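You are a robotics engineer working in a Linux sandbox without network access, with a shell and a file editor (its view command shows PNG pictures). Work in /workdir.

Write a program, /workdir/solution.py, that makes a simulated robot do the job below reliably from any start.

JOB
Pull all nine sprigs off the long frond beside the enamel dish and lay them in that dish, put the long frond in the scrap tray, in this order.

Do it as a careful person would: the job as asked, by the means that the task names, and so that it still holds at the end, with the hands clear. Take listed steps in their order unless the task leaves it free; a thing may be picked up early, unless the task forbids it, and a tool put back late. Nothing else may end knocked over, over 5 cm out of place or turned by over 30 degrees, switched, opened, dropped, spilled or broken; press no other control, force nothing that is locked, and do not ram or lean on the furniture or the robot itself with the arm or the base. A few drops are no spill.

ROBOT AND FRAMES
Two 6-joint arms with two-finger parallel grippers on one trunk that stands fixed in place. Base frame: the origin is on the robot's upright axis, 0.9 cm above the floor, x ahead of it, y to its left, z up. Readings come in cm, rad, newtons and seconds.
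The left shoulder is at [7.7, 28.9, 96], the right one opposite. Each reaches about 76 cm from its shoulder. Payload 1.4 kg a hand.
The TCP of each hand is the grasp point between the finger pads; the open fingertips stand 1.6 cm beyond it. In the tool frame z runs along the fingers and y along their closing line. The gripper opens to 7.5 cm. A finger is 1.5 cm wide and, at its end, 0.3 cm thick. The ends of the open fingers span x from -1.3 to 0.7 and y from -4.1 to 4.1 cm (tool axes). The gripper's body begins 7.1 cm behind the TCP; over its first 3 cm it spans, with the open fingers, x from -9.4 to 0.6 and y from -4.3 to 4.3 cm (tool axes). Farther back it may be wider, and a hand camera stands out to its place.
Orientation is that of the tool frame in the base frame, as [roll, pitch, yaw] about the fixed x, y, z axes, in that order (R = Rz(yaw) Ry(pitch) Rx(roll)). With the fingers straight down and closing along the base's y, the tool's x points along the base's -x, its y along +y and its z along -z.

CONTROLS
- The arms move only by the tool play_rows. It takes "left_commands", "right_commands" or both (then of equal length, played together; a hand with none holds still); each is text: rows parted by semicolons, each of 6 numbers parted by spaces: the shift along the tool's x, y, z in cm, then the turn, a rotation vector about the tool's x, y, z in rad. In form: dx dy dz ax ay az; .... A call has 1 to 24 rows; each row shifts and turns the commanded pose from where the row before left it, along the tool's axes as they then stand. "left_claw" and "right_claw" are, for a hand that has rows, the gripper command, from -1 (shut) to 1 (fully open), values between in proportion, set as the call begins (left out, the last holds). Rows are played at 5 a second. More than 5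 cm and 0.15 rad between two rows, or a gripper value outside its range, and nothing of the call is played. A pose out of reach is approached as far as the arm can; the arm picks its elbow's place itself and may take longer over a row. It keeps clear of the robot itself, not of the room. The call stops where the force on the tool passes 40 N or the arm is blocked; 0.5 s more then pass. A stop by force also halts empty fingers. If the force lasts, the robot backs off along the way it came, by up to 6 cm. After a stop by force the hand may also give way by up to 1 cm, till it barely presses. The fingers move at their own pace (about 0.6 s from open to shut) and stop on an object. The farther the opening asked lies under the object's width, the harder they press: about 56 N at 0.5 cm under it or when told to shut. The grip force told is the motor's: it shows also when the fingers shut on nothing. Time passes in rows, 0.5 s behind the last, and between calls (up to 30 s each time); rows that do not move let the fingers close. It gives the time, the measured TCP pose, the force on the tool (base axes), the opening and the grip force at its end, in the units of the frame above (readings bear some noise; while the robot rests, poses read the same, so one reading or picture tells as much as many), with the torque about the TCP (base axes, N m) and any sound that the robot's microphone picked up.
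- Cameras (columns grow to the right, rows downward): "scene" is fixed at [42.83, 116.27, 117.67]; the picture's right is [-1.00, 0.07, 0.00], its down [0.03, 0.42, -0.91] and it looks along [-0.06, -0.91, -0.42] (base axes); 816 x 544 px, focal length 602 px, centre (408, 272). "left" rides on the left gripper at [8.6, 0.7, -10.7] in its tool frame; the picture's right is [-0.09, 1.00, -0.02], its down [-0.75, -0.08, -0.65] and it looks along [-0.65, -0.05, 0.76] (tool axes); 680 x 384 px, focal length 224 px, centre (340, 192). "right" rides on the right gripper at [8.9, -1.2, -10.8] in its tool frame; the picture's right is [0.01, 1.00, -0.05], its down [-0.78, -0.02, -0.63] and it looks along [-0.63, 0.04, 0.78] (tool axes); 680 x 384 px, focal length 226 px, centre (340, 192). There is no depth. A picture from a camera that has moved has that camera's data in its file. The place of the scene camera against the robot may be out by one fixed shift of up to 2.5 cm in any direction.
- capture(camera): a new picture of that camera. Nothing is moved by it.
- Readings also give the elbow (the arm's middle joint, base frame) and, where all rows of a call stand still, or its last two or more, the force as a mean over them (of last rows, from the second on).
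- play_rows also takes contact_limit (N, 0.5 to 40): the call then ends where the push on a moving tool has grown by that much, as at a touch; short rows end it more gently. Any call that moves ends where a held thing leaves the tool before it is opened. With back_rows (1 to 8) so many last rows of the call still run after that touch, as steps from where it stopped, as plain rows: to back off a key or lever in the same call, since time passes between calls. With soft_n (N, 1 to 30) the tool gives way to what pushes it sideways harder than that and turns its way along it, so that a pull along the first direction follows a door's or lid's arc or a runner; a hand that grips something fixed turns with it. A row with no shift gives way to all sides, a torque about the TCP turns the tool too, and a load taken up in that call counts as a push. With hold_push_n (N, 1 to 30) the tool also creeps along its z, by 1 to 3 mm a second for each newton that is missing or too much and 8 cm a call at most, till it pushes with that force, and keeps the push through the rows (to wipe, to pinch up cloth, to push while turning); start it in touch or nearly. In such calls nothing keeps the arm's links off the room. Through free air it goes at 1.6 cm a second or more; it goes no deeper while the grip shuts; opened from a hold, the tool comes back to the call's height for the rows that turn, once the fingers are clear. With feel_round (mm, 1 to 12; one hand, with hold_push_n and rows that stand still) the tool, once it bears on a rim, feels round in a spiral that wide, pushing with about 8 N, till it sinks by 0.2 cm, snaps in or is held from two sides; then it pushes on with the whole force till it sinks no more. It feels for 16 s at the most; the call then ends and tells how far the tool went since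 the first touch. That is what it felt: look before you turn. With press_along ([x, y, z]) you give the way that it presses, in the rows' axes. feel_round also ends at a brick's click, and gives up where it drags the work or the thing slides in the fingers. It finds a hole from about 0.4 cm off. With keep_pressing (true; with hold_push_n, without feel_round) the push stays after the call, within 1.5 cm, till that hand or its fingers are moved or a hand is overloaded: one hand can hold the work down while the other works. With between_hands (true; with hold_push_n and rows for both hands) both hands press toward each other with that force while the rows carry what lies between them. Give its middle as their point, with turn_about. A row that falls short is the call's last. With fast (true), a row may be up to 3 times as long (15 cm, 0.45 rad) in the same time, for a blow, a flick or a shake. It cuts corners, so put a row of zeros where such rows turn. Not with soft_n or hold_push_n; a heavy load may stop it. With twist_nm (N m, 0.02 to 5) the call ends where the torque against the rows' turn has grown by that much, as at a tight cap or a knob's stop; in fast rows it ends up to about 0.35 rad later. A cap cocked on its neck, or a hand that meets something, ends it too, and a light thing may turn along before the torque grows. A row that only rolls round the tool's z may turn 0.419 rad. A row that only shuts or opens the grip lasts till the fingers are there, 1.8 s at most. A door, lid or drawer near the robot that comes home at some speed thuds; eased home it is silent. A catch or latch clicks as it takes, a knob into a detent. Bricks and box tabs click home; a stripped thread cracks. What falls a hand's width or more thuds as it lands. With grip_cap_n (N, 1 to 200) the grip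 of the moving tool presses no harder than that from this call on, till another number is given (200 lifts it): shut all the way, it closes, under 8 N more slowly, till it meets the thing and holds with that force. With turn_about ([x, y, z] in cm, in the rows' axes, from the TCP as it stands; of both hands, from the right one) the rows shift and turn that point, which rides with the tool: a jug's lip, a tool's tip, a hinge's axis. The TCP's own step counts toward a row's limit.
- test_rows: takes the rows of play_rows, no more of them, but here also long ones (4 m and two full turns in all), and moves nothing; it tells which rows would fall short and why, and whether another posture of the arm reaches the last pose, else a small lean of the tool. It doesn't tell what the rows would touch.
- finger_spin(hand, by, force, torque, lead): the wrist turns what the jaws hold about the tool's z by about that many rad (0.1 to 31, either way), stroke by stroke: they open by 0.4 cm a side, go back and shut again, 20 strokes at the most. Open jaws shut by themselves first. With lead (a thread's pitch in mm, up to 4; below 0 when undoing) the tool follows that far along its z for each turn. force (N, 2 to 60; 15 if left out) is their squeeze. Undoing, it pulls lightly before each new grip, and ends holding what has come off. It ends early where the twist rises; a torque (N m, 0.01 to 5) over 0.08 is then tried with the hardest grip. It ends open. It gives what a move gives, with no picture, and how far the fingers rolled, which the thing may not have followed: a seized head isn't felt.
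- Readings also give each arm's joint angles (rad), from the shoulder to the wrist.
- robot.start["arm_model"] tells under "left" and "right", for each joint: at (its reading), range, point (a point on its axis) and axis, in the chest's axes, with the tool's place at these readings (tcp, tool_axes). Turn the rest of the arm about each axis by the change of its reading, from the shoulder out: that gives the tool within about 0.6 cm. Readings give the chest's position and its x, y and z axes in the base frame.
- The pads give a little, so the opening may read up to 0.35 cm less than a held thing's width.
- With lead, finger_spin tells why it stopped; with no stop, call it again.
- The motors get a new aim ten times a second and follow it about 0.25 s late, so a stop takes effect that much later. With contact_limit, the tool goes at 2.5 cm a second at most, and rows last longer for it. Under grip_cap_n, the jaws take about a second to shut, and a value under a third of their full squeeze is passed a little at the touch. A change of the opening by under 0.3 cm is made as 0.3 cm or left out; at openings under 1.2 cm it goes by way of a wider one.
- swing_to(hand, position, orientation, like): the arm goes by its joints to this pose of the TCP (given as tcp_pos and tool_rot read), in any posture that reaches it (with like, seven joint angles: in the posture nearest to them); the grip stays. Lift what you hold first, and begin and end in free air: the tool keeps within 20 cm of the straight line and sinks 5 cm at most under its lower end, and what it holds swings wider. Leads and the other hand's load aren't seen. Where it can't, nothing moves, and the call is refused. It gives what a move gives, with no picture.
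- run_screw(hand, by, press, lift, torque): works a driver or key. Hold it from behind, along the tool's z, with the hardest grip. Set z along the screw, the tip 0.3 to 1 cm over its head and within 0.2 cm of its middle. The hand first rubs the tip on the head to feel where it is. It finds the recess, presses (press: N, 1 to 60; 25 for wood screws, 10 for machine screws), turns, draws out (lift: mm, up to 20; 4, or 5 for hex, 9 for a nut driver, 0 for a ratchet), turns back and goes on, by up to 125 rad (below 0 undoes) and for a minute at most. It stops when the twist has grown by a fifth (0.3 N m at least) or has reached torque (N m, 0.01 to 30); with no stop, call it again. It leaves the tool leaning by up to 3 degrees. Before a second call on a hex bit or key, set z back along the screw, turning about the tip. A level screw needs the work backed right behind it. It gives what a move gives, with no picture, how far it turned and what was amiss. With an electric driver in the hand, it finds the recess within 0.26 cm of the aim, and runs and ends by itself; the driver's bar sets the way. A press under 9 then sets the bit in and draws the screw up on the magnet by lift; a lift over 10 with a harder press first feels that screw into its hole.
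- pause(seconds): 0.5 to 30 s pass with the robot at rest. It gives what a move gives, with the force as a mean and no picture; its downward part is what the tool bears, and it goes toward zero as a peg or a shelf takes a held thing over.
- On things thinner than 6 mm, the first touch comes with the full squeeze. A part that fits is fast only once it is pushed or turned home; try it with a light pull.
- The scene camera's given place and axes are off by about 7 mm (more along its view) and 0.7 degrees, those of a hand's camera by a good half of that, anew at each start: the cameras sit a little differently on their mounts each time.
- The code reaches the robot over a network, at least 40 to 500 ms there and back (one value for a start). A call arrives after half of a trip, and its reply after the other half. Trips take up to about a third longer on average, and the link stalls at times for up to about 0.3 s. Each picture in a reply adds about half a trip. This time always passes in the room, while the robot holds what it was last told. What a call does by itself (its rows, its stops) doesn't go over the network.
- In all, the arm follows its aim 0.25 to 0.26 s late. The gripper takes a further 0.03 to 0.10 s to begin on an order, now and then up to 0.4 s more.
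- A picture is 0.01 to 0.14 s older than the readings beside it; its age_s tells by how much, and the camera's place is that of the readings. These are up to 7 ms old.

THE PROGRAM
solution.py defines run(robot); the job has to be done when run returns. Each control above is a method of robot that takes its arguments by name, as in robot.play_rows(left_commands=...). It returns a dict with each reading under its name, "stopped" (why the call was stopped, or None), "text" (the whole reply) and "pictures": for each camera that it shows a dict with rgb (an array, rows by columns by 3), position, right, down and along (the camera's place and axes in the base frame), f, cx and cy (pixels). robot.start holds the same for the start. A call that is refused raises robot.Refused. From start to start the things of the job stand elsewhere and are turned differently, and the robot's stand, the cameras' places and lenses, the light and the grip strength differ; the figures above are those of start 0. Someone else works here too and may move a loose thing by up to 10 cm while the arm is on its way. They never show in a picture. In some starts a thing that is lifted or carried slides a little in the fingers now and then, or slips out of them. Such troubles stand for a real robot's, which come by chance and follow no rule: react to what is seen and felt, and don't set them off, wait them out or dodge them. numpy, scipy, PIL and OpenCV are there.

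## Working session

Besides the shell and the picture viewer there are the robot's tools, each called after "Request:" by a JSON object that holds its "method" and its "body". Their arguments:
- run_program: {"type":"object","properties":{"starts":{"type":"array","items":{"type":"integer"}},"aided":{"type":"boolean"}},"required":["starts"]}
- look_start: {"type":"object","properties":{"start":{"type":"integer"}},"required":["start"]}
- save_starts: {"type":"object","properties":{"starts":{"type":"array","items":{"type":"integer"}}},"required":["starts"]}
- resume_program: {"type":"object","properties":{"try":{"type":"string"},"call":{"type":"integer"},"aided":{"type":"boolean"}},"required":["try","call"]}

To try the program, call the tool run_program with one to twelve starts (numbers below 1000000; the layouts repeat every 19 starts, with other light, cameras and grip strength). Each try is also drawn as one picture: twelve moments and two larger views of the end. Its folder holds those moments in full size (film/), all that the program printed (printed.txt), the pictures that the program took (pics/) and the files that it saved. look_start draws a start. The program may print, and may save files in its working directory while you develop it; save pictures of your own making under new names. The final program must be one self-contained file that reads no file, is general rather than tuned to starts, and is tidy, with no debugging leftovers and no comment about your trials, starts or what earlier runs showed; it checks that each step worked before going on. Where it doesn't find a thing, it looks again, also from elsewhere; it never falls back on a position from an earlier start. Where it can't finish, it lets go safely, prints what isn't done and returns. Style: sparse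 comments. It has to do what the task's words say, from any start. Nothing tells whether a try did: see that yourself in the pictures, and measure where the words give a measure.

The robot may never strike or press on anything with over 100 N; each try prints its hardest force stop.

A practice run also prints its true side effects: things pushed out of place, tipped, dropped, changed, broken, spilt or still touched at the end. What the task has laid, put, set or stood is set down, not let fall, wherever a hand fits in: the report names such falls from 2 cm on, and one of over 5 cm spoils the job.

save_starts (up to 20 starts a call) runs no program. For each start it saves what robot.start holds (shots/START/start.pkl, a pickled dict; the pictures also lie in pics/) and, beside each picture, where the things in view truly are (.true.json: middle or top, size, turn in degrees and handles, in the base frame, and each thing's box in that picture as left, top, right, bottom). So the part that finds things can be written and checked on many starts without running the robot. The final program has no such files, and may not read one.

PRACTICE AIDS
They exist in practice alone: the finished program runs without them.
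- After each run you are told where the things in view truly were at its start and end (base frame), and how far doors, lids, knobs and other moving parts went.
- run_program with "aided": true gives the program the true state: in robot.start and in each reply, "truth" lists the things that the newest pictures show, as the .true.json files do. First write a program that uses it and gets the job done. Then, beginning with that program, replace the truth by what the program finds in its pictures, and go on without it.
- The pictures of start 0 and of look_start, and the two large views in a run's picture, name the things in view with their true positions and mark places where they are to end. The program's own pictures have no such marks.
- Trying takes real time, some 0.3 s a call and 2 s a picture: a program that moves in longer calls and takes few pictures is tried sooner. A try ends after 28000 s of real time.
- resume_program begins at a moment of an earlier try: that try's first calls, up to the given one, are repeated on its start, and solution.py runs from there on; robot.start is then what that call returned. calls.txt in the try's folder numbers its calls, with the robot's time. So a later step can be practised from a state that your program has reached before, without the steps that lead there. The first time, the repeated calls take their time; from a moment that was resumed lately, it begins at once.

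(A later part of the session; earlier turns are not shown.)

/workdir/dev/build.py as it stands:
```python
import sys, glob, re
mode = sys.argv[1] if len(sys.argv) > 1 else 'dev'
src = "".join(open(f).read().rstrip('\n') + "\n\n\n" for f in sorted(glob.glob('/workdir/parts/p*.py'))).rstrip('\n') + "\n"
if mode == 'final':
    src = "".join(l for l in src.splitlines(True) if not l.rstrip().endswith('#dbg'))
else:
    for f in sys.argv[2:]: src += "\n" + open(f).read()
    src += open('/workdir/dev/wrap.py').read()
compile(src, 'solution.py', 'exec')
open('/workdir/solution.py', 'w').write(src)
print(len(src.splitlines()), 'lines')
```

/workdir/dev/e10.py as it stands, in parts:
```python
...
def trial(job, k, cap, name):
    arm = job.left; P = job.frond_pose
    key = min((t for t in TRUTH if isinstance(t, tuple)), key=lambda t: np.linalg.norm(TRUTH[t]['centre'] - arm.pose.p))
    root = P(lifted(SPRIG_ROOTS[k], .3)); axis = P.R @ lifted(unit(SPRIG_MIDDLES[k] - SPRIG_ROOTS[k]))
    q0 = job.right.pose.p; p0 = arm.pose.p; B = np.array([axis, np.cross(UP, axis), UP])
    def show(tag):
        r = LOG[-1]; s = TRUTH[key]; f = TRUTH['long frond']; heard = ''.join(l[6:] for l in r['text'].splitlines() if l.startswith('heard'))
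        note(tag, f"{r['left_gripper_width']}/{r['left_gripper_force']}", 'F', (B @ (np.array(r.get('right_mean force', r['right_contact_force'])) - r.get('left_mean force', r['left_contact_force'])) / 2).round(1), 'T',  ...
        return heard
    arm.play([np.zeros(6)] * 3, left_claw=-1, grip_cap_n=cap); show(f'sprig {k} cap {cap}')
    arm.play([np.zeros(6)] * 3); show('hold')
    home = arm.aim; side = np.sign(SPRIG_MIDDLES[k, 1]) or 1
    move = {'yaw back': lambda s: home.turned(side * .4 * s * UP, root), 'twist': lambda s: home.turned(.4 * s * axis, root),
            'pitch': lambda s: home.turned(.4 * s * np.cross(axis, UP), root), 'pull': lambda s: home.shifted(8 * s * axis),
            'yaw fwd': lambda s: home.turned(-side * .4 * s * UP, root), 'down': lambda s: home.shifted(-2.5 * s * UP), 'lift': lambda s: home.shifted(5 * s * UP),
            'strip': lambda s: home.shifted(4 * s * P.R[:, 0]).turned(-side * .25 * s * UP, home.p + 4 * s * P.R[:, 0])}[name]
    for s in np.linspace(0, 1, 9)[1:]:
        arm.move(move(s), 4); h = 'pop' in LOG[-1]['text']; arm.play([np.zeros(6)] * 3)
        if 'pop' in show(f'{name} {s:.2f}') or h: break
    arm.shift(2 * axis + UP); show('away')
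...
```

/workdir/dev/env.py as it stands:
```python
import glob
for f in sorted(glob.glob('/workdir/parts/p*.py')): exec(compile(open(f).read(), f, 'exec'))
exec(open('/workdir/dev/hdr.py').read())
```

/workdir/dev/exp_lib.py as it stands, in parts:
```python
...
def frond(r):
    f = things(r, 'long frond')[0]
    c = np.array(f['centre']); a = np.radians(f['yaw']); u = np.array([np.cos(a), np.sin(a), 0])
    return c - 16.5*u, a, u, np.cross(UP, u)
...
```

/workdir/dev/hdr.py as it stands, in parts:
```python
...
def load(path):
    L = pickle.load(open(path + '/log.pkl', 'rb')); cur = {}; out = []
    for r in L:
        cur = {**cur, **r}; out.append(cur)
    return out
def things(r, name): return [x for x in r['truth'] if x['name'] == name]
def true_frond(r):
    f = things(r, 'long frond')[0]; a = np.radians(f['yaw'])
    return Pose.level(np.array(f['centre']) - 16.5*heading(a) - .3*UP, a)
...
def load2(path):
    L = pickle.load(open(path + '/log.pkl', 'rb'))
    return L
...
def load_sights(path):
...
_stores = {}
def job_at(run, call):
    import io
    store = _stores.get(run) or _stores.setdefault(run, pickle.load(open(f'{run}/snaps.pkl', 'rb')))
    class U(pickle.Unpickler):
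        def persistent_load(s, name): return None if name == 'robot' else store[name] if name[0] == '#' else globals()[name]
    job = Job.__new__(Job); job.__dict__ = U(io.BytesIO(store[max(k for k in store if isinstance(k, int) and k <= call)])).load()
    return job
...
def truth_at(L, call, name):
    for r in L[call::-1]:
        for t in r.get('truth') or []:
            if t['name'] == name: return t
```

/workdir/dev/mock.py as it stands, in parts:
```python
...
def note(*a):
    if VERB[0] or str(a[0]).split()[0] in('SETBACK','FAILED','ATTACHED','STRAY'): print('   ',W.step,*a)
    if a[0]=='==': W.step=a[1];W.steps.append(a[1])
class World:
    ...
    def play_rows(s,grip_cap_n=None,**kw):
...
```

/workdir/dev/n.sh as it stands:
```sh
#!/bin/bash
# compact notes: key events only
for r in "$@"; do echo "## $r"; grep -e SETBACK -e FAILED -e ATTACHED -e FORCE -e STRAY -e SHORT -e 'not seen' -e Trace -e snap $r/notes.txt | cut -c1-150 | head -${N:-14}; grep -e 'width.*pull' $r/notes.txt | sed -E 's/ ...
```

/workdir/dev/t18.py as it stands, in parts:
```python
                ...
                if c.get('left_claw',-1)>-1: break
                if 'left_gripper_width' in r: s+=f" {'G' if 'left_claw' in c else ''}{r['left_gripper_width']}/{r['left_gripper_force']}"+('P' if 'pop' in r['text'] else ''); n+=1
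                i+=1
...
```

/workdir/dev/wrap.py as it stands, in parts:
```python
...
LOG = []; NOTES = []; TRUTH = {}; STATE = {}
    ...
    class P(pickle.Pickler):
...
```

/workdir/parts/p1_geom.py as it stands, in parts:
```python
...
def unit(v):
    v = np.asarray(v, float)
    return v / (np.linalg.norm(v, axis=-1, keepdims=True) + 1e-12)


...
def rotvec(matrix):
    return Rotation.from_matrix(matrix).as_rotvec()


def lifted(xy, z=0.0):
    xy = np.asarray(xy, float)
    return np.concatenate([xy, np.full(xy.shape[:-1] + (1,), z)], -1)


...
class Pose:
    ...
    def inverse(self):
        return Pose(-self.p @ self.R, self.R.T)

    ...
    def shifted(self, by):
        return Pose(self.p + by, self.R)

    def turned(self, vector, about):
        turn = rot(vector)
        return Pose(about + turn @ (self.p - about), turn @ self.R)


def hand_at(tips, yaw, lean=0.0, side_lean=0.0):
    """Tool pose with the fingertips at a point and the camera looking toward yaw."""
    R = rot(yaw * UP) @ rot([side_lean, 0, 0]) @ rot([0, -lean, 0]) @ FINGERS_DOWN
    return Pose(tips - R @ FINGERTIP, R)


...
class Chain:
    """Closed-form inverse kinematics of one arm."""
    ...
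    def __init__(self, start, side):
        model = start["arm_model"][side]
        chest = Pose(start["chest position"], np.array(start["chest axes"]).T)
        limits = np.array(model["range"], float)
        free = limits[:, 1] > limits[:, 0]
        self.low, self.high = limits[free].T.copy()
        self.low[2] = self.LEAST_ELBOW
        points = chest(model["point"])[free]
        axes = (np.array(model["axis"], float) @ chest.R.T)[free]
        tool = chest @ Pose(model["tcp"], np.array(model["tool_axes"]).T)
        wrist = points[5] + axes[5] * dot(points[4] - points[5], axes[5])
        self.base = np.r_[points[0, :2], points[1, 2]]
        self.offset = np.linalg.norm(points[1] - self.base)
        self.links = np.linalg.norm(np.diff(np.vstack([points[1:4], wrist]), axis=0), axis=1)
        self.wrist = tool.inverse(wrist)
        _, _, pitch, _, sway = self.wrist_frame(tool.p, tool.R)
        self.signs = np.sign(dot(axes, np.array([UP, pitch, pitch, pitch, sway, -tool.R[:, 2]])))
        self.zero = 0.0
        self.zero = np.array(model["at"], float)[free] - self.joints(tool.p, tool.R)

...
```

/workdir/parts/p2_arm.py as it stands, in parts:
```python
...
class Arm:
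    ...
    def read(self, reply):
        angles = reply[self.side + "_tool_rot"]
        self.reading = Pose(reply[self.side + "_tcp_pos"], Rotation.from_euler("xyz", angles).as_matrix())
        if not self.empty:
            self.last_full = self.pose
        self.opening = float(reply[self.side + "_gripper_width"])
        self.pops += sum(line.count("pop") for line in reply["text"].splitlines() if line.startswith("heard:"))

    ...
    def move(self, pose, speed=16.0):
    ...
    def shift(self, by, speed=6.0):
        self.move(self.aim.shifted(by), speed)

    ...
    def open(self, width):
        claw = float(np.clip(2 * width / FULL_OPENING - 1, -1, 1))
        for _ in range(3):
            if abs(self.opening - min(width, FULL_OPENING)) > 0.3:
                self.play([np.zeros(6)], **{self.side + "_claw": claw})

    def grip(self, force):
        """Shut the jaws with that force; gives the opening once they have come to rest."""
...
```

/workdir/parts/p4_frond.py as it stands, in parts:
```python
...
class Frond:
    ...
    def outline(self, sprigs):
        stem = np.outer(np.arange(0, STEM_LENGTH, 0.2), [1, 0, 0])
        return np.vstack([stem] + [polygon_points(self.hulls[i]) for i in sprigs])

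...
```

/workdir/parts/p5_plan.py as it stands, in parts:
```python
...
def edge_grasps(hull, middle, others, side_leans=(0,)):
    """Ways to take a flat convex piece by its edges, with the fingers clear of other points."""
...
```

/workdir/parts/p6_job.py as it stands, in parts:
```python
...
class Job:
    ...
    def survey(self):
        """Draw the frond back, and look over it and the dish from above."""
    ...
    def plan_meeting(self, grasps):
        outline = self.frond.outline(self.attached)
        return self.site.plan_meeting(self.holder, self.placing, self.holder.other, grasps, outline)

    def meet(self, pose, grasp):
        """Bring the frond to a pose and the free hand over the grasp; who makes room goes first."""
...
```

Request:
{"method": "resume_program", "body": {"try": "023_start84", "call": 139, "aided": true}}

```text
start 84: the program ran to its end; ended at 243 s after 11 calls; force stops 0; side effects: long frond is still touched; long sprig is still touched; picture: runs/025_start84/film.png
truly, at the start (base frame, cm): enamel dish middle [45.7, 20.7, 76.4], turned 96.0 degrees; leafy sprig middle [57.8, -27.8, 75.8], turned 103.0 degrees; leafy sprig middle [49.2, -30.3, 75.8], turned 103.0 degrees; leafy sprig middle [55.6, -20.6, 75.8], turned 103.0 degrees; leafy sprig middle [47.6, -22.8, 75.8], turned 103.0 degrees; leafy sprig middle [53.5, -13.1, 75.8], turned 103.0 degrees; leafy sprig middle [46.6, -14.5, 75.8], turned 103.0 degrees; leafy sprig middle [51.9, -6.7, 75.8], turned 103.0 degrees; leafy sprig middle [45.5, -7.6, 75.8], turned 103.0 degrees; leafy sprig middle [47.1, -2.0, 75.8], turned 103.0 degrees; long frond middle [51.8, -21.7, 75.2], turned 103.0 degrees; scrap tray top [41.8, 57.6, 75.3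], turned 81.0 degrees
truly, at the end (base frame, cm): enamel dish middle [45.7, 20.7, 76.4], turned 96.0 degrees; leafy sprig middle [55.4, -23.7, 80.8], turned 101.0 degrees; leafy sprig middle [46.7, -25.8, 80.8], turned 101.0 degrees; leafy sprig middle [53.5, -16.3, 80.9], turned 101.0 degrees; leafy sprig middle [45.4, -18.2, 80.9], turned 101.0 degrees; leafy sprig middle [51.6, -8.8, 81.0], turned 101.0 degrees; leafy sprig middle [44.7, -9.9, 81.0], turned 101.0 degrees; leafy sprig middle [50.3, -2.3, 81.1], turned 101.0 degrees; leafy sprig middle [40.6, 29.3, 80.9], turned 128.0 degrees; leafy sprig middle [47.7, 30.7, 76.2], turned 26.0 degrees; long frond middle [49.7, -17.3, 80.3], turned 101.0 degrees; scrap tray middle [41.8, 57.6, 76.7], turned 81.0 degrees; steel bowl middle [74.0, 32.4, 81.5], turned 48.0 degrees; large steel basin middle [86.5, -6.4, 82.3], turned 45.0 degrees
140 232.7 84.14 4.29 2.6 False (array([ 0.6, -0.3, -0.1]), 4)
140 233.7 84.05 4.29 2.3 False (array([ 0.7, -0.3, -0.1]), 3)
140 234.8 83.88 4.29 1.9 False (array([ 0.8, -0.3, -0.1]), 3)
140 235.8 83.75 4.29 2.4 False (array([ 0.8, -0.3, -0.2]), 3)
140 236.9 83.5 4.29 2.4 False (array([ 0.8, -0.1, -0.1]), 3)
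140 237.9 83.32 4.29 3.4 False (array([ 0.8, -0.2, -0.1]), 3)
140 238.9 83.17 4.29 2.2 False (array([ 0.8, -0.1, -0.1]), 2)
140 240.0 82.96 4.29 3.0 False (array([ 0.9, -0.1, -0.1]), 2)
141 241.0 82.63 4.29 2.8 False (array([ 1. , -0.1, -0. ]), 1)
141 242.0 81.66 4.29 2.7 False (array([ 1. , -0.1,  0. ]), 2)
141 243.0 80.85 4.29 2.2 False (array([ 1. , -0.1,  0.1]), 2)
```

```bash
cd /workdir; cat > solution.py <<'E'
import pickle, numpy as np
def run(robot):
    L = pickle.load(open('/workdir/runs/023_start84/log.pkl','rb'))
    def go(i,rows):
        r=robot.play_rows(left_commands=';'.join(' '.join(map(str,x)) for x in rows))
        s=[t for t in r['truth'] if t['name']=='leafy sprig' and t['size'][:2]==[5.6,5.4]]
        print(i, r['t'], r['left_tcp_pos'][2], r['left_gripper_width'], bool(r['stopped']), s and s[0]['tilt'])
        return r['left_gripper_width']>4
    R={i:np.array([x.split() for x in L[i]['call'][1]['left_commands'].split(';')],float) for i in (140,141)}
    for n,rows in [('down',R[141]),('up',-R[141][::-1])]*3+[('out',R[140]),('back',-R[140][::-1])]*2+[('out',R[140]),('down',R[141])]:
        if not go(n,rows*(-1 if n in('down','up') else 1)): return
E
```

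```text
(no output)
```

Request:
{"method": "resume_program", "body": {"try": "023_start84", "call": 139, "aided": true}}

```text
start 84: the program ran to its end; ended at 254 s after 12 calls; force stops 0; side effects: long frond is still touched; long sprig is still touched; picture: runs/026_start84/film.png
truly, at the start (base frame, cm): enamel dish middle [45.7, 20.7, 76.4], turned 96.0 degrees; leafy sprig middle [57.8, -27.8, 75.8], turned 103.0 degrees; leafy sprig middle [49.2, -30.3, 75.8], turned 103.0 degrees; leafy sprig middle [55.6, -20.6, 75.8], turned 103.0 degrees; leafy sprig middle [47.6, -22.8, 75.8], turned 103.0 degrees; leafy sprig middle [53.5, -13.1, 75.8], turned 103.0 degrees; leafy sprig middle [46.6, -14.5, 75.8], turned 103.0 degrees; leafy sprig middle [51.9, -6.7, 75.8], turned 103.0 degrees; leafy sprig middle [45.5, -7.6, 75.8], turned 103.0 degrees; leafy sprig middle [47.1, -2.0, 75.8], turned 103.0 degrees; long frond middle [51.8, -21.7, 75.2], turned 103.0 degrees; scrap tray top [41.8, 57.6, 75.3], turned 81.0 degrees
truly, at the end (base frame, cm): enamel dish middle [45.7, 20.7, 76.4], turned 96.0 degrees; leafy sprig middle [55.4, -23.7, 80.8], turned 101.0 degrees; leafy sprig middle [46.7, -25.8, 80.8], turned 101.0 degrees; leafy sprig middle [53.5, -16.3, 80.9], turned 101.0 degrees; leafy sprig middle [45.4, -18.2, 80.9], turned 101.0 degrees; leafy sprig middle [51.6, -8.8, 81.0], turned 101.0 degrees; leafy sprig middle [44.7, -9.9, 81.0], turned 101.0 degrees; leafy sprig middle [50.3, -2.3, 81.1], turned 101.0 degrees; leafy sprig middle [43.1, 30.5, 85.2], turned 128.0 degrees; leafy sprig middle [47.7, 30.7, 76.2], turned 26.0 degrees; long frond middle [49.7, -17.3, 80.3], turned 101.0 degrees;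 scrap tray middle [41.8, 57.6, 76.7], turned 81.0 degrees; steel bowl middle [74.0, 32.4, 81.5], turned 48.0 degrees; large steel basin middle [86.5, -6.4, 82.3], turned 45.0 degrees
down 233.1 86.57 4.29 False 4
up 234.5 85.12 4.29 False 3
down 235.9 86.5 4.29 False 4
up 237.3 84.99 4.29 False 3
down 238.8 86.53 4.29 False 4
up 240.3 85.08 4.29 False 3
out 242.7 82.98 4.29 False 2
back 245.1 84.86 4.29 False 3
out 247.7 82.93 4.29 False 2
back 250.1 84.86 4.29 False 3
out 252.7 83.0 4.29 False 2
down 254.2 85.19 4.29 False 2
```

```bash
cd /workdir; sed -i "s/    for n,rows in .*/    for n,rows in [('out',R[140]),('still',np.zeros((15,6))),('down',R[141]),('up',-R[141][::-1]),('back',-R[140][::-1]),('out',R[140]),('down',R[141])]:/; s/rows\*(-1 if n in('down','up') else 1)/rows/" solution.py; tail -3 solution.py
```

```text
    R={i:np.array([x.split() for x in L[i]['call'][1]['left_commands'].split(';')],float) for i in (140,141)}
    for n,rows in [('out',R[140]),('still',np.zeros((15,6))),('down',R[141]),('up',-R[141][::-1]),('back',-R[140][::-1]),('out',R[140]),('down',R[141])]:
        if not go(n,rows): return
```

Request:
{"method": "resume_program", "body": {"try": "023_start84", "call": 139, "aided": true}}

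```text
start 84: the program ran to its end; ended at 247 s after 7 calls; force stops 0; side effects: long frond is still touched; long sprig is still touched; picture: runs/027_start84/film.png
truly, at the start (base frame, cm): enamel dish middle [45.7, 20.7, 76.4], turned 96.0 degrees; leafy sprig middle [57.8, -27.8, 75.8], turned 103.0 degrees; leafy sprig middle [49.2, -30.3, 75.8], turned 103.0 degrees; leafy sprig middle [55.6, -20.6, 75.8], turned 103.0 degrees; leafy sprig middle [47.6, -22.8, 75.8], turned 103.0 degrees; leafy sprig middle [53.5, -13.1, 75.8], turned 103.0 degrees; leafy sprig middle [46.6, -14.5, 75.8], turned 103.0 degrees; leafy sprig middle [51.9, -6.7, 75.8], turned 103.0 degrees; leafy sprig middle [45.5, -7.6, 75.8], turned 103.0 degrees; leafy sprig middle [47.1, -2.0, 75.8], turned 103.0 degrees; long frond middle [51.8, -21.7, 75.2], turned 103.0 degrees; scrap tray top [41.8, 57.6, 75.3], turned 81.0 degrees
truly, at the end (base frame, cm): enamel dish middle [45.7, 20.7, 76.4], turned 96.0 degrees; leafy sprig middle [55.4, -23.7, 80.8], turned 101.0 degrees; leafy sprig middle [46.7, -25.8, 80.8], turned 101.0 degrees; leafy sprig middle [53.5, -16.3, 80.9], turned 101.0 degrees; leafy sprig middle [45.4, -18.2, 80.9], turned 101.0 degrees; leafy sprig middle [51.6, -8.8, 81.0], turned 101.0 degrees; leafy sprig middle [44.7, -9.9, 81.0], turned 101.0 degrees; leafy sprig middle [50.3, -2.3, 81.1], turned 101.0 degrees; leafy sprig middle [41.9, 29.8, 81.0], turned 128.0 degrees; leafy sprig middle [47.7, 30.7, 76.2], turned 26.0 degrees; long frond middle [49.7, -17.3, 80.3], turned 101.0 degrees; scrap tray middle [41.8, 57.6, 76.7], turned 81.0 degrees; steel bowl middle [74.0, 32.4, 81.5], turned 48.0 degrees; large steel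 basin middle [86.5, -6.4, 82.3], turned 45.0 degrees
out 234.1 83.0 4.29 False 2
still 237.9 82.99 4.29 False 2
down 239.3 80.84 4.29 False 2
up 240.8 82.78 4.29 False 2
back 243.3 84.95 4.29 False 3
out 245.7 83.22 4.29 False 2
down 247.2 80.98 4.29 False 2
```

```bash
cd /workdir; for r in runs/01[6-9]* runs/02[0-2]*; do echo "# $r"; grep -v -e sight -e line_up -e MEET -e LAY -e release -e cpu $r/notes.txt | awk '{k=$3} /sprig [0-9] cap/||/pop/ {if(prev!="")print prev; print; prev=""; next} {if($3=="away"&&prev!="")print prev; prev=$0}' | grep -v HEARD | grep -v away | cut -c1-150 | head -9; done; N=0 dev/n.sh runs/023*
```

```text
# runs/016_start64
[14 284s] yaw back 0.75 w 3.89 4.2 F [-1.6 -0.1 -0.7] T [0.02 0.07 0.18] R [ 0.05 -0.09 -0.04] spr 106.0 0 stem 107.0 0 
[15 285s] yaw back 0.88 w 3.84 4.3 F [-0.2  1.2  0.5] T [-0.01  0.    0.  ] R [ 0.04 -0.1  -0.05] spr 99.0 3 stem 107.0 0  pop
# runs/017_start64
[18 276s]      FORCE left 3.21 7.8
# runs/018_start64
[3 259s] close 4.38 w 4.24 0.5 F [ 0.4 -0.5 -1. ] T [0.08 0.04 0.01] R [ 0.02 -0.02  0.  ] spr 107.0 0 stem 107.0 0 
[4 261s] close 4.06 w 4.03 0.1 F [-1.2  0.5 -0.4] T [ 0.02 -0.07  0.  ] R [ 0.02 -0.05 -0.04] spr 110.0 33 stem 107.0 0  pop
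[15 271s] after w 3.97 3.5 F [ 0.1 -0.3  0.7] T [-0.01  0.01  0.  ] R [ 0.06 -0.06 -0.07] spr 104.0 33 stem 107.0 0 
# runs/019_start64
[3 259s] close 4.38 w 4.24 0.5 F [ 0.4 -0.5 -1. ] T [0.08 0.04 0.01] R [ 0.02 -0.02  0.  ] spr 107.0 0 stem 107.0 0 
[4 261s] close 4.06 w 4.03 0.1 F [-1.2  0.5 -0.4] T [ 0.02 -0.07  0.  ] R [ 0.02 -0.05 -0.04] spr 110.0 33 stem 107.0 0  pop
[15 271s] after w 3.97 3.5 F [-0.5  0.   0.5] T [-0.01 -0.01  0.  ] R [ 0.06 -0.06 -0.07] spr 103.0 12 stem 107.0 0 
# runs/020_start64
[18 277s] 0 0 [24.43 -4.34 -0.56] 4.51/0.0 4.22/0.4 3.93/0.0 3.82/19.4
# runs/021_start64
# runs/022_start64
[1 258s] sprig 4 cap 1.5 4.18/1.4 F [-0.3  0.4  0. ] T [ 0.07 -0.02 -0.02] L [ 0.02  0.14 -0.21] R [-0.01 -0.03  0.01] 107.0 0 107.0 0 
[6 264s] lift 0.25 4.18/0.9 F [-1.   0.3  0.3] T [-0.01  0.02 -0.04] L [-0.    0.26  0.11] R [0.   0.03 0.07] 107.0 1 107.0 1 
[8 266s] lift 0.38 4.18/1.2 F [-0.2  0.2  0. ] T [0.02 0.01 0.01] L [0.01 0.18 1.09] R [0.01 0.05 0.08] 107.0 1 107.0 1 
[36 306s]      FORCE left 4.12 16.9
[36 306s] sprig 3 cap 1.5 4.12/16.9 F [ 0.2  0.4 -0. ] T [0.12 0.06 0.03] L [ 0.13  0.05 -0.16] R [0.01 0.02 0.  ] 101.0 1 101.0 1 
[39 311s] pull 0.12 3.57/5.5 F [ 1.7 -0.6  0.1] T [-0.04  0.    0.03] L [ 0.32 -0.01 -0.06] R [ 0.16 -0.01  0.05] 101.0 1 101.0 1 
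[41 313s] pull 0.25 3.57/5.2 F [0.6 0.2 0.2] T [-0.01  0.02 -0.04] L [ 1.59 -0.14 -0.18] R [ 0.43 -0.07  0.11] 101.0 3 102.0 1 
[62 348s]      SHORT right [-3.12  2.86 -0.05] 0.41
[72 360s] sprig 2 cap 1.5 4.68/2.4 F [-0.4 -0.3 -0.1] T [-0.    0.03 -0.02] L [-0.02  0.08 -0.08] R [-0.01 -0.02  0.  ] 101.0 0 101.0 0 
## runs/023_start77
3.95>3.95@3. 4.2>4.2@1.9 3.22>3.22@1.9 0.0>0.0@0. 4.09>4.09@1.9 3.67>3.67@1.9 4.27>4.27@1.9 
## runs/023_start80
3.74>3.74@0.03 4.38>4.38@3. 2.98>2.98@0.03 2.96>2.98@1.9 3.9>3.9@1.9 
## runs/023_start81
4.22>4.22@3. 4.56>4.56@1.9 3.66>3.69@1.9 4.33>4.33@1.9 4.17>4.17@1.9 4.49>4.06@1.9 4.47>4.45@1.9 4.98>4.96@1.9 
## runs/023_start82
4.22>4.22@3. 4.56>4.54@1.9 2.91>2.93@-0.01 4.54>4.22@1.9 3.71>3.71@1.9 
## runs/023_start84
3.77>3.77@0.01 4.29>4.29@0.07 4.08>4.06@-0.12 4.34>3.8@-0.01 3.67>3.69@0.03 4.29>4.26@1.9 4.47>4.47@1.9 4.81>4.42@1.9 3.9>3.9@1.9 
## runs/023_start88
3.96>3.96@1.9 4.39>4.39@1.9 3.08>3.08@1.9 4.71>4.71@1.9 4.39>4.39@1.9 
```

```bash
cd /workdir; cat > dev/e11.py <<'E'
RESUME = ('023_start84', 139)
def trial(job, k, cap, names):
    arm = job.left; P = job.frond_pose; right = job.right
    key = min((t for t in TRUTH if isinstance(t, tuple)), key=lambda t: np.linalg.norm(TRUTH[t]['centre'] - arm.pose.p))
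    root = P(lifted(SPRIG_ROOTS[k], .3)); axis = P.R @ lifted(unit(SPRIG_MIDDLES[k] - SPRIG_ROOTS[k]))
    q0 = job.right.pose.p; p0 = arm.pose.p; B = np.array([axis, np.cross(UP, axis), UP]); f0 = np.array(TRUTH['long frond']['centre'])
    def show(tag):
        r = LOG[-1]; s = TRUTH[key]; f = TRUTH['long frond']; heard = ''.join(l[6:] for l in r['text'].splitlines() if l.startswith('heard'))
        note('X', tag, f"{r['left_gripper_width']}/{r['left_gripper_force']}", 'in tool', arm.pose.inverse(s['centre']).round(1), s['yaw'], s['tilt'], 'stem', f['centre'] - f0, f['yaw'], f['tilt'], heard)
        return heard
    arm.grip(cap); show(f'sprig {k} cap {cap}')
    home = arm.aim; rhome = right.aim; side = np.sign(SPRIG_MIDDLES[k, 1]) or 1
    moves = {'yaw back': lambda s: home.turned(side * .4 * s * UP, root), 'twist': lambda s: home.turned(.45 * s * axis, root), 'twist-': lambda s: home.turned(-.45 * s * axis, root),
            'pull': lambda s: home.shifted(4 * s * axis), 'lift': lambda s: home.shifted(3 * s * UP),
            'strip': lambda s: home.shifted(3 * s * P.R[:, 0]),
            'Rraise': lambda s: rhome.shifted(4 * s * UP), 'Rroll': lambda s: rhome.turned(side * .4 * s * P.R[:, 0], root)}
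    pops = arm.pops
    for name in names:
        a = right if name[0] == 'R' else arm
        for s in np.linspace(0, 1, 5)[1:]:
            if arm.pops == pops and not arm.empty:
                with contextlib.suppress(Setback): a.move(moves[name](s), 4)
                show(f'{name} {s:.2f}')
        if arm.pops > pops: break
        a.move(moves[name](0), 4)
    with contextlib.suppress(Setback): arm.shift(2.5 * axis)
    right.move(rhome, 4); arm.move(home.shifted(2.5 * axis + 3 * UP), 4); show('away')
def run(robot):
    job = Job(robot); STATE['job'] = job
    job.right.read(robot.start); job.right.command = job.right.reading; job.lay()
    for n, (cap, name) in enumerate(PLAN):
        job.survey(); k = job.attached[-1]
        hull, others = job.frond.hulls[k], job.frond.outline(job.attached[:-1])
        _, pose, grasp = job.plan_meeting(edge_grasps(hull, job.frond.leaves[k].mean(0)[:2], others, (0, -0.15, 0.15, -0.3, 0.3)))
        job.meet(pose, grasp)
        trial(job, k, cap, name); job.attached.remove(k); job.tries[k] = 3
        job.load = job.left, grasp, hull
        with contextlib.suppress(Setback):
            if n < len(PLAN) - 1: job.lay()
PLAN = [(1.5, ['twist', 'Rraise', 'pull']), (1.5, ['twist-', 'Rraise', 'pull']), (1.5, ['Rraise', 'pull']), (1.5, ['Rraise', 'pull'])]
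E
python3 dev/build.py dev dev/e11.py
```

```text
1727 lines
```

Request:
{"method": "resume_program", "body": {"try": "023_start84", "call": 139, "aided": true}}

```text
start 84: the program ran to its end; ended at 422 s after 116 calls; force stops 0; side effects: long frond is still touched; long sprig is still touched; picture: runs/028_start84/film.png
truly, at the start (base frame, cm): enamel dish middle [45.7, 20.7, 76.4], turned 96.0 degrees; leafy sprig middle [57.8, -27.8, 75.8], turned 103.0 degrees; leafy sprig middle [49.2, -30.3, 75.8], turned 103.0 degrees; leafy sprig middle [55.6, -20.6, 75.8], turned 103.0 degrees; leafy sprig middle [47.6, -22.8, 75.8], turned 103.0 degrees; leafy sprig middle [53.5, -13.1, 75.8], turned 103.0 degrees; leafy sprig middle [46.6, -14.5, 75.8], turned 103.0 degrees; leafy sprig middle [51.9, -6.7, 75.8], turned 103.0 degrees; leafy sprig middle [45.5, -7.6, 75.8], turned 103.0 degrees; leafy sprig middle [47.1, -2.0, 75.8], turned 103.0 degrees; long frond middle [51.8, -21.7, 75.2], turned 103.0 degrees; scrap tray top [41.8, 57.6, 75.3], turned 81.0 degrees
truly, at the end (base frame, cm): enamel dish middle [45.7, 20.7, 76.4], turned 96.0 degrees; leafy sprig middle [51.6, 10.1, 80.0], turned 99.0 degrees; leafy sprig middle [42.9, 8.2, 80.0], turned 99.0 degrees; leafy sprig middle [49.9, 17.4, 79.4], turned 99.0 degrees; leafy sprig middle [39.4, 16.5, 82.6], turned 109.0 degrees; leafy sprig middle [44.7, 27.2, 76.5], turned 146.0 degrees; leafy sprig middle [45.1, 10.7, 76.2], turned 113.0 degrees; leafy sprig middle [50.7, 26.1, 76.2], turned 138.0 degrees; leafy sprig middle [40.2, 29.6, 76.4], turned 127.0 degrees; leafy sprig middle [50.9, 32.5, 76.2], turned 33.0 degrees; long frond middle [46.1, 16.5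, 78.7], turned 99.0 degrees; steel bowl middle [74.0, 32.4, 81.5], turned 48.0 degrees; large steel basin middle [86.5, -6.4, 82.3], turned 45.0 degrees; scrap tray middle [41.8, 57.6, 76.7], turned 81.0 degrees
```

```bash
cd /workdir; grep ' X ' runs/028*/notes.txt | cut -d' ' -f4-
```

```text
sprig 6 cap 1.5 4.06/2.5 in tool [-0.2 -0.3  0.6] 100.0 3 stem [ 0.  -0.1 -0.1] 100.0 3 
twist 0.25 4.08/3.1 in tool [-0.3 -0.5  0.5] 100.0 3 stem [0.1 0.  0. ] 99.0 3 
twist 0.50 4.08/3.1 in tool [-0.3 -0.5  0.6] 100.0 4 stem [-0.2  0.   0.2] 100.0 3 
twist 0.75 4.08/3.8 in tool [-0.1 -0.6  0.5] 103.0 5 stem [-1.4  0.5  0.1] 102.0 5 
twist 1.00 4.08/2.9 in tool [-0.3 -0.5  0.6] 125.0 36 stem [-2.5  0.3  0.2] 105.0 3  pop
away 4.06/2.2 in tool [ 0.1 -0.3  0.7] 121.0 39 stem [-0.4  0.4  0.2] 100.0 2 
sprig 5 cap 1.5 4.37/1.6 in tool [-0.   0.8 -0.1] 94.0 1 stem [0. 0. 0.] 94.0 1 
twist- 0.25 3.67/0.0 in tool [ 1.8 -0.1  4.3] 113.0 0 stem [0. 0. 0.] 94.0 1  pop
away 0.0/38.5 in tool [ 0.3 -0.5  7.9] 113.0 0 stem [-0.1 -0.1 -0.1] 94.0 1 
sprig 4 cap 1.5 3.72/5.2 in tool [0.3 0.2 0. ] 105.0 0 stem [0. 0. 0.] 105.0 0 
Rraise 0.25 3.72/4.5 in tool [0.3 0.2 0. ] 105.0 1 stem [ 0.  -0.1  0.1] 105.0 1 
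Rraise 0.50 3.72/4.8 in tool [0.3 0.1 0. ] 105.0 3 stem [ 0.  -0.1  0.3] 105.0 3 
Rraise 0.75 3.72/4.9 in tool [0.3 0.2 0. ] 105.0 4 stem [-0.1 -0.2  0.6] 105.0 4 
Rraise 1.00 3.72/4.6 in tool [0.4 0.1 0. ] 105.0 6 stem [-0.2 -0.4  0.9] 105.0 6 
away 3.72/5.3 in tool [0.4 0.1 0.1] 105.0 5 stem [ 0.  -0.2 -1. ] 105.0 4 
sprig 3 cap 1.5 4.81/2.2 in tool [-0.3  0.2  0.4] 99.0 1 stem [0. 0. 0.] 99.0 1 
Rraise 0.25 4.81/2.2 in tool [-0.3  0.3  0.4] 99.0 2 stem [ 0.1 -0.1  0. ] 99.0 2 
Rraise 0.50 4.81/2.5 in tool [-0.4  0.2  0.4] 99.0 2 stem [ 0.  -0.3  0.1] 99.0 2 
Rraise 0.75 4.81/2.4 in tool [-0.3  0.1  0.3] 99.0 4 stem [ 0.  -0.4  0.1] 99.0 4 
Rraise 1.00 4.78/1.8 in tool [-0.4  0.1  0.3] 99.0 7 stem [ 0.1 -0.5  0.3] 99.0 6 
away 4.24/2.0 in tool [-0.6  0.   0.4] 109.0 12 stem [ 0.1  0.  -0.9] 99.0 5 
```

```bash
cd /workdir; cat > dev/t25.py <<'E'
exec(open('/workdir/dev/env.py').read())
# estimated minus true pitch/roll at each sight
for run in sys.argv[1:]:
    L,F,S,_=load_sights(run); f0=true_frond(L[0]); P0={tuple(s['size'][:2]):f0.inverse(s['centre']) for s in things(L[0],'leafy sprig')}
    keys=list(P0); out=[]; off=None; n0=None
    for c,s in S.items():
        j=max(i for i in range(c+1) if 'left_tcp_pos' in L[i]); r=L[j]
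        if not .1<r['right_gripper_width']<1: continue
        f=truth_at(L,c,'long frond'); E=Pose(*s['out']); T=Pose(r['right_tcp_pos'],Rotation.from_euler('xyz',r['right_tool_rot']).as_matrix())
        dz=f['centre'][2]-T(FINGERTIP)[2]
        cur={tuple(t['size'][:2]):t['centre'] for t in things(r,'leafy sprig')}
        if off is None: off=dz-14.4*(cur[keys[8]][2]-.6-f['centre'][2])/21
        if len(s['sprigs'])!=n0: n0=len(s['sprigs']); out.append(f'|{n0}:')
        out.append(f"{np.degrees((dz-off)/14.4):.0f}({np.degrees(E.R[2,0]-(dz-off)/14.4):+.0f})")
    print(run[-2:],' '.join(out))
E
python3 dev/t25.py runs/023*
```

```text
77 |9: 1(+0) 2(-1) 1(-1) 1(-1) |8: 0(-1) 2(-2) 2(-2) |7: 1(-1) 2(-2) 2(-2) 2(-2) |6: 1(-2) 3(-2) 3(-2) |5: 1(-1) 1(-2) 1(-2) 1(-2) |4: 1(-1) 2(-2) 2(-2) |3: 1(-1) 1(-2) 1(-3) |2: 2(-2) 3(-2) 3(-2) 3(-3) 2(-0) |1: 3(-3) 3(-3) 2(-1) 3(-3) 3(-3) 3(-3) 2(-0) 1(-0) 1(-1) 1(-2)
80 |9: 1(-2) 2(-1) 1(-1) 1(-1) |8: 0(-1) 1(-1) 1(-1) |7: 1(-1) 1(-1) 1(-1) 1(-1) |6: 1(-1) 1(-2) 1(-2) 1(-2) |5: 1(-1) 0(-0) 0(-0) 0(-1) 0(-1) 0(-1) |4: 2(-2) 1(+3) 1(-1) 1(+2) 1(-1) 1(+3) 0(-1) -1(+4) 0(-0) -0(+3) 0(-1) -0(+2)
81 |9: 0(+1) -1(-1) -1(-0) -1(-0) |8: 1(-1) -1(+0) -1(+0) |7: 1(-1) -1(+0) -1(+0) -1(+0) -1(+0) |6: 1(-1) -2(+1) -2(+1) |5: 1(-1) -1(-0) -1(-0) |4: 1(-1) -2(+1) -2(+1) -2(+1) |3: 1(-0) -2(+1) -2(+1) |2: 1(-1) -2(+2) -2(+2) |1: 1(-0) -3(+3) -3(+2) |0: 2(-1) 1(-1) 1(-1) 1(-1)
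82 |9: 1(+1) -1(-0) -0(-0) -0(-0) |8: 1(-1) -0(-1) -0(-1) |7: 1(-1) 1(-1) 1(-1) |6: 2(-1) 0(-1) 0(-1) |5: 2(-1) 0(-1) 0(-1) |4: 2(-1) -0(+0) -0(-0) -0(-0) -0(+0) -0(+0) -0(+0) -0(+0) 2(-1) -0(+0) -0(-0) -0(-0) -0(-0) -0(-0) -0(-0) -0(-0) 2(-1) -0(+0) -0(-0) -0(-0) -0(-0) -0(-0) -0(-0) -0(-0) 1(-1) -0(-0) -0(-0) -0(-1) -1(-0) -1(-0) 2(-1) -0(-0) -0(-0) -0(-1) -0(-1) -0(-1) 1(-1) -0(-0) -0(-0) -0(-0) -0(-0) -0(-0)
84 |9: 2(-1) 3(-2) 1(-1) 1(-1) |8: 1(-1) -2(-0) -2(-1) -2(-1) 7(-3) 2(-1) 2(-1) |7: 2(-2) 2(-2) 1(-1) 0(-1) -0(-2) |6: 1(-2) 2(-1) 2(-1) 2(-1) |5: 3(-2) 2(-1) 2(-2) |4: 3(-2) 2(-1) 2(-2) 2(-2) 7(-6) 3(-3) 3(-3) 3(-3) |3: 6(-6) 3(-4) 3(-4) |2: 6(-6) 2(-1) 2(-1) |1: 6(-5) 3(-5) 3(-5) 3(-5) 3(-5) |0: 8(-7) 6(-6) 6(-6) 6(-6)
88 |9: 1(-1) 1(-1) 1(-1) 1(-1) 1(-1) |8: 1(-1) 2(-1) 2(-1) |7: 0(-1) 0(-1) 0(-1) 0(-1) |6: 1(-2) 1(-1) 1(-1) |5: 1(-1) 0(+0) 0(+1) 0(+1) 0(-0) 0(-1) 0(-2) |4: 3(-2) 3(-1) 0(+0) 0(-0) 0(-0) 1(-0) -0(+1) 1(-0) -0(+1) 1(-0) 0(+2) 1(-0) -0(+1) 1(-0) 0(+1)
```

```bash
cd /workdir; cat > dev/t26.py <<'E'
exec(open('/workdir/dev/env.py').read())
for run in sys.argv[1:]:
    L=load2(run); job_at(run,50); ks=sorted(k for k in _stores[run] if isinstance(k,int))[2:]
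    o=[]
    for k in ks[::2][:14]:
        j=job_at(run,k); o.append(j.dish.pose.p[2]-(truth_at(L,k,'enamel dish')['centre'][2]-1.5))
    print(run[-2:],np.round(o,1)); _stores.clear()
E
python3 dev/t26.py runs/023*; sed -n '/^\[15[0-9] /,$p' runs/023_start82/notes.txt | cut -c1-170 | grep -v sight | head -60 | tail -42
```

```text
77 [ 0.2  0.2 -0.2 -0.1 -0.2  0.1 -0.   0.   0.   0.   0.1  0.1  0.1]
80 [0.6 0.6 0.5 0.8 0.7 0.9 1.  0.8 0.8]
81 [0.1 0.1 0.2 0.1 0.1 0.2 0.2 0.1 0.3 0.3 0.3 0.3]
82 [-0.2 -0.2  0.4  0.3  0.3  0.5  0.4  0.3  0.4]
84 [0.  0.  0.2 0.2 0.1 0.2 0.2 0.1 0.1 0.2 0.2 0.3 0.4 0.2]
88 [0.2 0.2 0.1 0.1 0.  0.2 0.2 0.2 0.2]
[172 250s]      SHORT left [ 0.13 -0.09  1.73] 0.47
[173 251s]      SHORT left [ 0.16 -0.09  1.73] 0.47
[174 251s]    line_up 3.0 [-0.08  0.12 -0.69] [-1.  0. -0.]
[175 253s]      SHORT left [ 0.03 -0.08  1.53] 0.48
[176 254s]      SHORT left [-0.09 -0.11  1.52] 0.48
[177 255s]      SHORT left [ 0.09 -0.25  1.77] 0.48
[178 256s]      SHORT left [ 0.12 -0.15  1.7 ] 0.49
[179 256s]      SHORT left [ 0.14 -0.03  1.64] 0.48
[180 257s]      SHORT left [0.08 0.01 1.55] 0.48
[181 257s]    line_up 0.0 [-0.19  0.07 -0.13] [ 0.2 -0.4  0. ]
[182 262s]      FORCE left 3.82 11.5
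[183 263s]      FORCE left 3.71 6.1
[184 265s]      HEARD play_rows heard: pop
[184 265s]    width 3.71 3.71 pull [0.  0.  1.9]
[185 266s] == lay
[187 269s]   LAY [ 3.62 -3.6   0.72] 17.11 -0.97
[188 272s]      SHORT left [-0.01 -0.1   1.37] 0.89
[189 273s]      SHORT left [ 0.14 -0.07  1.73] 0.85
[190 274s]      SHORT left [ 0.18 -0.09  1.71] 0.83
[192 275s]      SHORT left [-0.1  -0.06  1.5 ] 0.86
[193 276s]      SHORT left [ 0.2  -0.12  1.75] 0.85
[194 277s]      SHORT left [ 0.27 -0.12  1.68] 0.83
[194 277s]    release [0.08 0.   0.38] 3.71
[196 280s] == pluck
[197 282s]      SHORT left [0.1  0.13 1.51] 0.15
[198 282s] plan 3 2.82
[198 282s] MEET left [3] cost 2.01 at [-9.   4.5  4.4] 108.41 tips [17.1   4.43 -0.2 ] -110.07 [-0.52 -0.15] w 4.58 6.84
[199 285s]      SHORT left [ 0.23 -0.01  1.45] 0.62
[203 291s]      SHORT left [ 0.18 -0.1   1.7 ] 0.58
[204 292s]      SHORT left [ 0.16 -0.03  1.7 ] 0.55
[205 292s]    line_up 3.0 [-0.25  0.83  0.22] [-0.2 -0.7  0.8]
[206 294s]      SHORT left [0.07 0.26 1.33] 0.58
[207 294s]    line_up 3.0 [ 0.1   0.29 -0.05] [-0.5  0.3  0.4]
[208 295s]      SHORT left [0.09 0.2  1.46] 0.59
[209 296s]      SHORT left [ 0.17 -0.1   1.77] 0.56
[210 297s]      SHORT left [ 0.23 -0.14  2.57] 0.54
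[211 298s]      SHORT left [ 0.29 -0.18  2.57] 0.53
[212 299s]      SHORT left [ 0.34 -0.21  2.57] 0.53
[213 299s]    line_up 0.0 [-0.76 -0.35 -1.1 ] [-0.2 -0.1  0.3]
[214 301s]      SHORT left [ 0.42 -0.35  2.67] 0.52
[215 301s]      SHORT left [ 0.47 -0.42  2.61] 0.52
[216 302s]      SHORT left [ 0.49 -0.49  2.62] 0.51
```

```bash
cd /workdir; grep -e '^\[1[56][0-9] ' runs/023_start82/notes.txt | cut -c1-170 | head -14; python3 - <<'E'
exec(open('/workdir/dev/env.py').read())
import collections,re
L=load2('runs/023_start82')
print(L[161]['text'][:900])
for i in (159,160,161,208,209,210,211,212): 
    r=L[i]
    if 'left_tcp_pos' in r: print(i,r['left_tcp_pos'],r['left_contact_force'],r['left_joint angles'],r['call'][1]['left_commands'][:60])
C=collections.Counter()
for run in glob.glob('runs/023*')+glob.glob('runs/015*'):
    for r in load2(run)[1:]: C[re.sub(r'[-\d.]+','#',r['text'].splitlines()[0])[:150]]+=1
print(C)
E
```

```text
[152 222s]      HEARD play_rows heard: pop
[152 222s]      FORCE left 4.22 10.8
[152 222s]    width 4.54 4.22 pull [0.  0.  1.9]
[153 224s]      FORCE left 3.73 7.0
[153 224s] == lay
[155 227s]      FORCE left 3.81 6.3
[155 227s]   LAY [4.43 5.24 0.72] -18.03 -0.97
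[156 229s]      FORCE left 3.81 6.1
[159 232s]      FORCE left 3.81 6.2
[161 234s]      SHORT left [ 0.2  -0.01  1.81] 0.46
[161 234s]    release [ 0.1 -0.   0.9] 3.82
[163 237s] == pluck
[164 239s]      SHORT left [0.24 0.12 1.5 ] 0.15
[165 239s]     sight 0.97 x [ 0.5   0.06 -0.16] [ 0.1 -0.2 -0.1] ERR [-0.13 -1.87  0.25] yaw 0.2 truetilt 1 tilt [ 0.6 -0. ]
t: 234.3
left_tcp_pos: [29.33, 21.75, 77.73]
left_tool_rot: [3.115, 0.318, 2.843]
left_contact_force: [-0.8, 0.1, 2.9]
left_torque: [0.01, -0.01, 0.0]
left_gripper_width: 3.82
left_gripper_force: 5.5
left_joint angles: [0.36, 0.162, 0.0, 2.573, 0.093, 1.616, 0.059]
left_elbow: [11.91, 27.82, 122.1]
left hand out of reach, approached as far as the arm can: row 1 (row 1: the arm would meet the robot's body; short by 0.9 cm and 0.0 rad)
right_tcp_pos: [40.13, -35.75, 79.58]
right_tool_rot: [3.116, -0.325, 1.735]
right_contact_force: [-1.0, 0.2, -0.4]
right_torque: [0.01, 0.02, 0.0]
right_gripper_width: 0.43
right_gripper_force: 54.1
right_joint angles: [-0.407, 0.705, 0.0, 1.735, 0.859, 1.285, 0.983]
right_elbow: [23.62, -37.59, 116.09]
left joints allow a turn about the tool's z of: [2.269, 0.0]
chest position: [-0.0, -0.01, 96.0]
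chest axes: [[1.0, 0.0, 0.0], [0.0, 1.0, 0.0], [0.0, 0.0, 1
159 [28.93, 21.93, 80.01] [-0.3, 0.1, 0.5] [0.358, 0.059, 0.0, 2.553, 0.215, 1.614, 0.056] -0.43374 0.76572 0.04105 -0.00374 0.00074 -0.00659
160 [29.33, 21.75, 77.73] [-1.0, -0.5, 2.9] [0.36, 0.162, 0.0, 2.573, 0.093, 1.616, 0.059] 0.27147 -0.03484 1.00552 0.00002 -0.00001 -0.00001; 0.27148 
161 [29.33, 21.75, 77.73] [-0.8, 0.1, 2.9] [0.36, 0.162, 0.0, 2.573, 0.093, 1.616, 0.059] 0.36892 -0.04447 0.83023 0.00007 -0.00003 -0.00002
208 [30.65, 7.47, 84.06] [-1.1, 1.4, 0.3] [0.792, 0.066, 0.0, 2.438, 0.07, 1.845, 0.723] -0.11351 -0.28363 0.02325 0.00238 -0.00139 -0.00181
209 [30.73, 7.35, 82.67] [0.2, -1.2, -0.5] [0.792, 0.112, 0.0, 2.463, -0.005, 1.847, 0.724] 0.46484 0.24703 0.67345 -0.00012 -0.00005 0.00007; 0.46489 0
210 [30.62, 7.41, 82.17] [0.2, -0.8, 1.3] [0.794, 0.126, 0.0, 2.473, -0.026, 1.847, 0.724] 0.42822 0.16564 0.47055 0.00004 0.00002 -0.00003; 0.42821 0.
211 [30.62, 7.41, 82.17] [0.0, 0.6, -0.3] [0.794, 0.126, 0.0, 2.473, -0.026, 1.847, 0.724] 0.04779 0.03534 -0.04083 0.00003 0.00001 -0.00002
212 [30.62, 7.41, 82.17] [-0.9, -0.5, 0.6] [0.794, 0.126, 0.0, 2.473, -0.026, 1.847, 0.724] 0.03823 0.02827 -0.03267 0.00002 0.00001 -0.00001
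Counter({'t: #': 3534, 'taken': 938})
```

```bash
cd /workdir; python3 - <<'E'
exec(open('/workdir/dev/env.py').read())
import collections,re
C=collections.Counter();seen=set()
for run in sorted(glob.glob('runs/023*')+glob.glob('runs/01[0-5]*')):
    try: L=load2(run)
    except Exception: continue
    ch={s:Chain(L[0],s) for s in('left','right')} if 'arm_model' in L[0] else ch
    for i,r in enumerate(L[1:],1):
        for l in r.get('text','').splitlines():
            if not re.match(r'(t:|left_|right_|chest|taken|heard|(left|right) joints allow)',l):
                C[re.sub(r'[-\d.]+','#',l)[:130]]+=1
                if 'reach' in l and 'left_tcp_pos' in r:
                    s=l.split()[0];T=Pose(r[s+'_tcp_pos'],Rotation.from_euler('xyz',r[s+'_tool_rot']).as_matrix());k=(run,tuple(np.round(T.p/2)))
                    if k not in seen and 'body' in l: seen.add(k);print(run[5:],i,s,T.p,'wrist',T(ch[s].wrist),r[s+'_joint angles'],l[-70:])
for k,v in C.most_common(12): print(v,k)
c=ch['left'];print(c.low,c.high,c.base,c.offset,c.links,c.wrist)
E
```

```text
023_start82 160 left [29.33 21.75 77.73] wrist [28.23 21.62 94.9 ] [0.36, 0.162, 0.0, 2.573, 0.093, 1.616, 0.059] w 3: the arm would meet the robot's body; short by 0.5 cm and 0.0 rad)
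023_start82 210 left [30.62  7.41 82.17] wrist [25.01 10.67 98.1 ] [0.794, 0.126, 0.0, 2.473, -0.026, 1.847, 0.724] w 2: the arm would meet the robot's body; short by 0.6 cm and 0.0 rad)
023_start82 251 left [31.34  7.02 82.5 ] wrist [25.21 10.54 98.18] [0.792, 0.129, 0.0, 2.471, -0.061, 1.855, 0.716] w 2: the arm would meet the robot's body; short by 0.7 cm and 0.0 rad)
023_start82 294 left [31.92  6.92 82.61] wrist [25.42 10.68 98.09] [0.784, 0.133, 0.0, 2.482, -0.108, 1.854, 0.696] w 2: the arm would meet the robot's body; short by 0.9 cm and 0.0 rad)
12 stopped in row # (left hand): the held thing left the tool; the commanded pose is now the measured one
6 left hand out of reach, approached as far as the arm can: row # (row #: the arm would meet the robot's body; short by # cm and # r
4 right hand out of reach, approached as far as the arm can: row # (row #: joint # at its end (# is at the shoulder); short by # cm 
3 left hand out of reach, approached as far as the arm can: row # (row #: joint # at its end (# is at the shoulder); short by # cm a
1 right hand out of reach, approached as far as the arm can: row # (row #: the arm would meet the other arm; short by # cm and # rad
[-2.58 -1.54  0.7  -1.54  0.03 -2.06] [3.02 2.06 3.05 1.54 3.11 2.06] [ 6.   29.99 95.99] 2.0021239123340986 [26.4  25.23  7.39] [ -4.4   -0.01 -16.63]
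```

```bash
cd /workdir; cat > dev/e12.py <<'E'
def run(robot):
    import re
    job = Job(robot); STATE['job'] = job
    for arm, ys in ((job.left, (0, 10, 20, 30, 40, 50)), (job.right, (-20, -40))):
      for y in ys:
        out = []
        for z in (76, 82, 88, 94, 102, 110):
            R = hand_at(np.zeros(3), 0, 0.35).R
            def at(x): return Pose(np.array([x, y, z]) - R @ [8.8, 0, -10.8], R)
            xs = np.arange(26, 8, -1.0)
            path = [arm.command] + [at(x) for x in xs]
            rows = [np.r_[(b.p - a.p) @ a.R, rotvec(a.R.T @ b.R)] for a, b in itertools.pairwise(path)]
            r = robot.robot.test_rows(**{arm.side + '_commands': "; ".join(" ".join(f"{v:.4f}" for v in row) for row in rows)})
            m = re.search(r'row (\d+): ([^;]*); short by (\S+)', r['text'])
            if y == 0 and z == 76: print(r['text'][:400])
            out.append(f"z{z}: {xs[int(m[1]) - 1] + float(m[3]):.1f} {m[2][-8:]}" if m else f"z{z}: -")
        print(arm.side, y, out)
E
python3 dev/build.py dev dev/e12.py
```

```text
1704 lines
```

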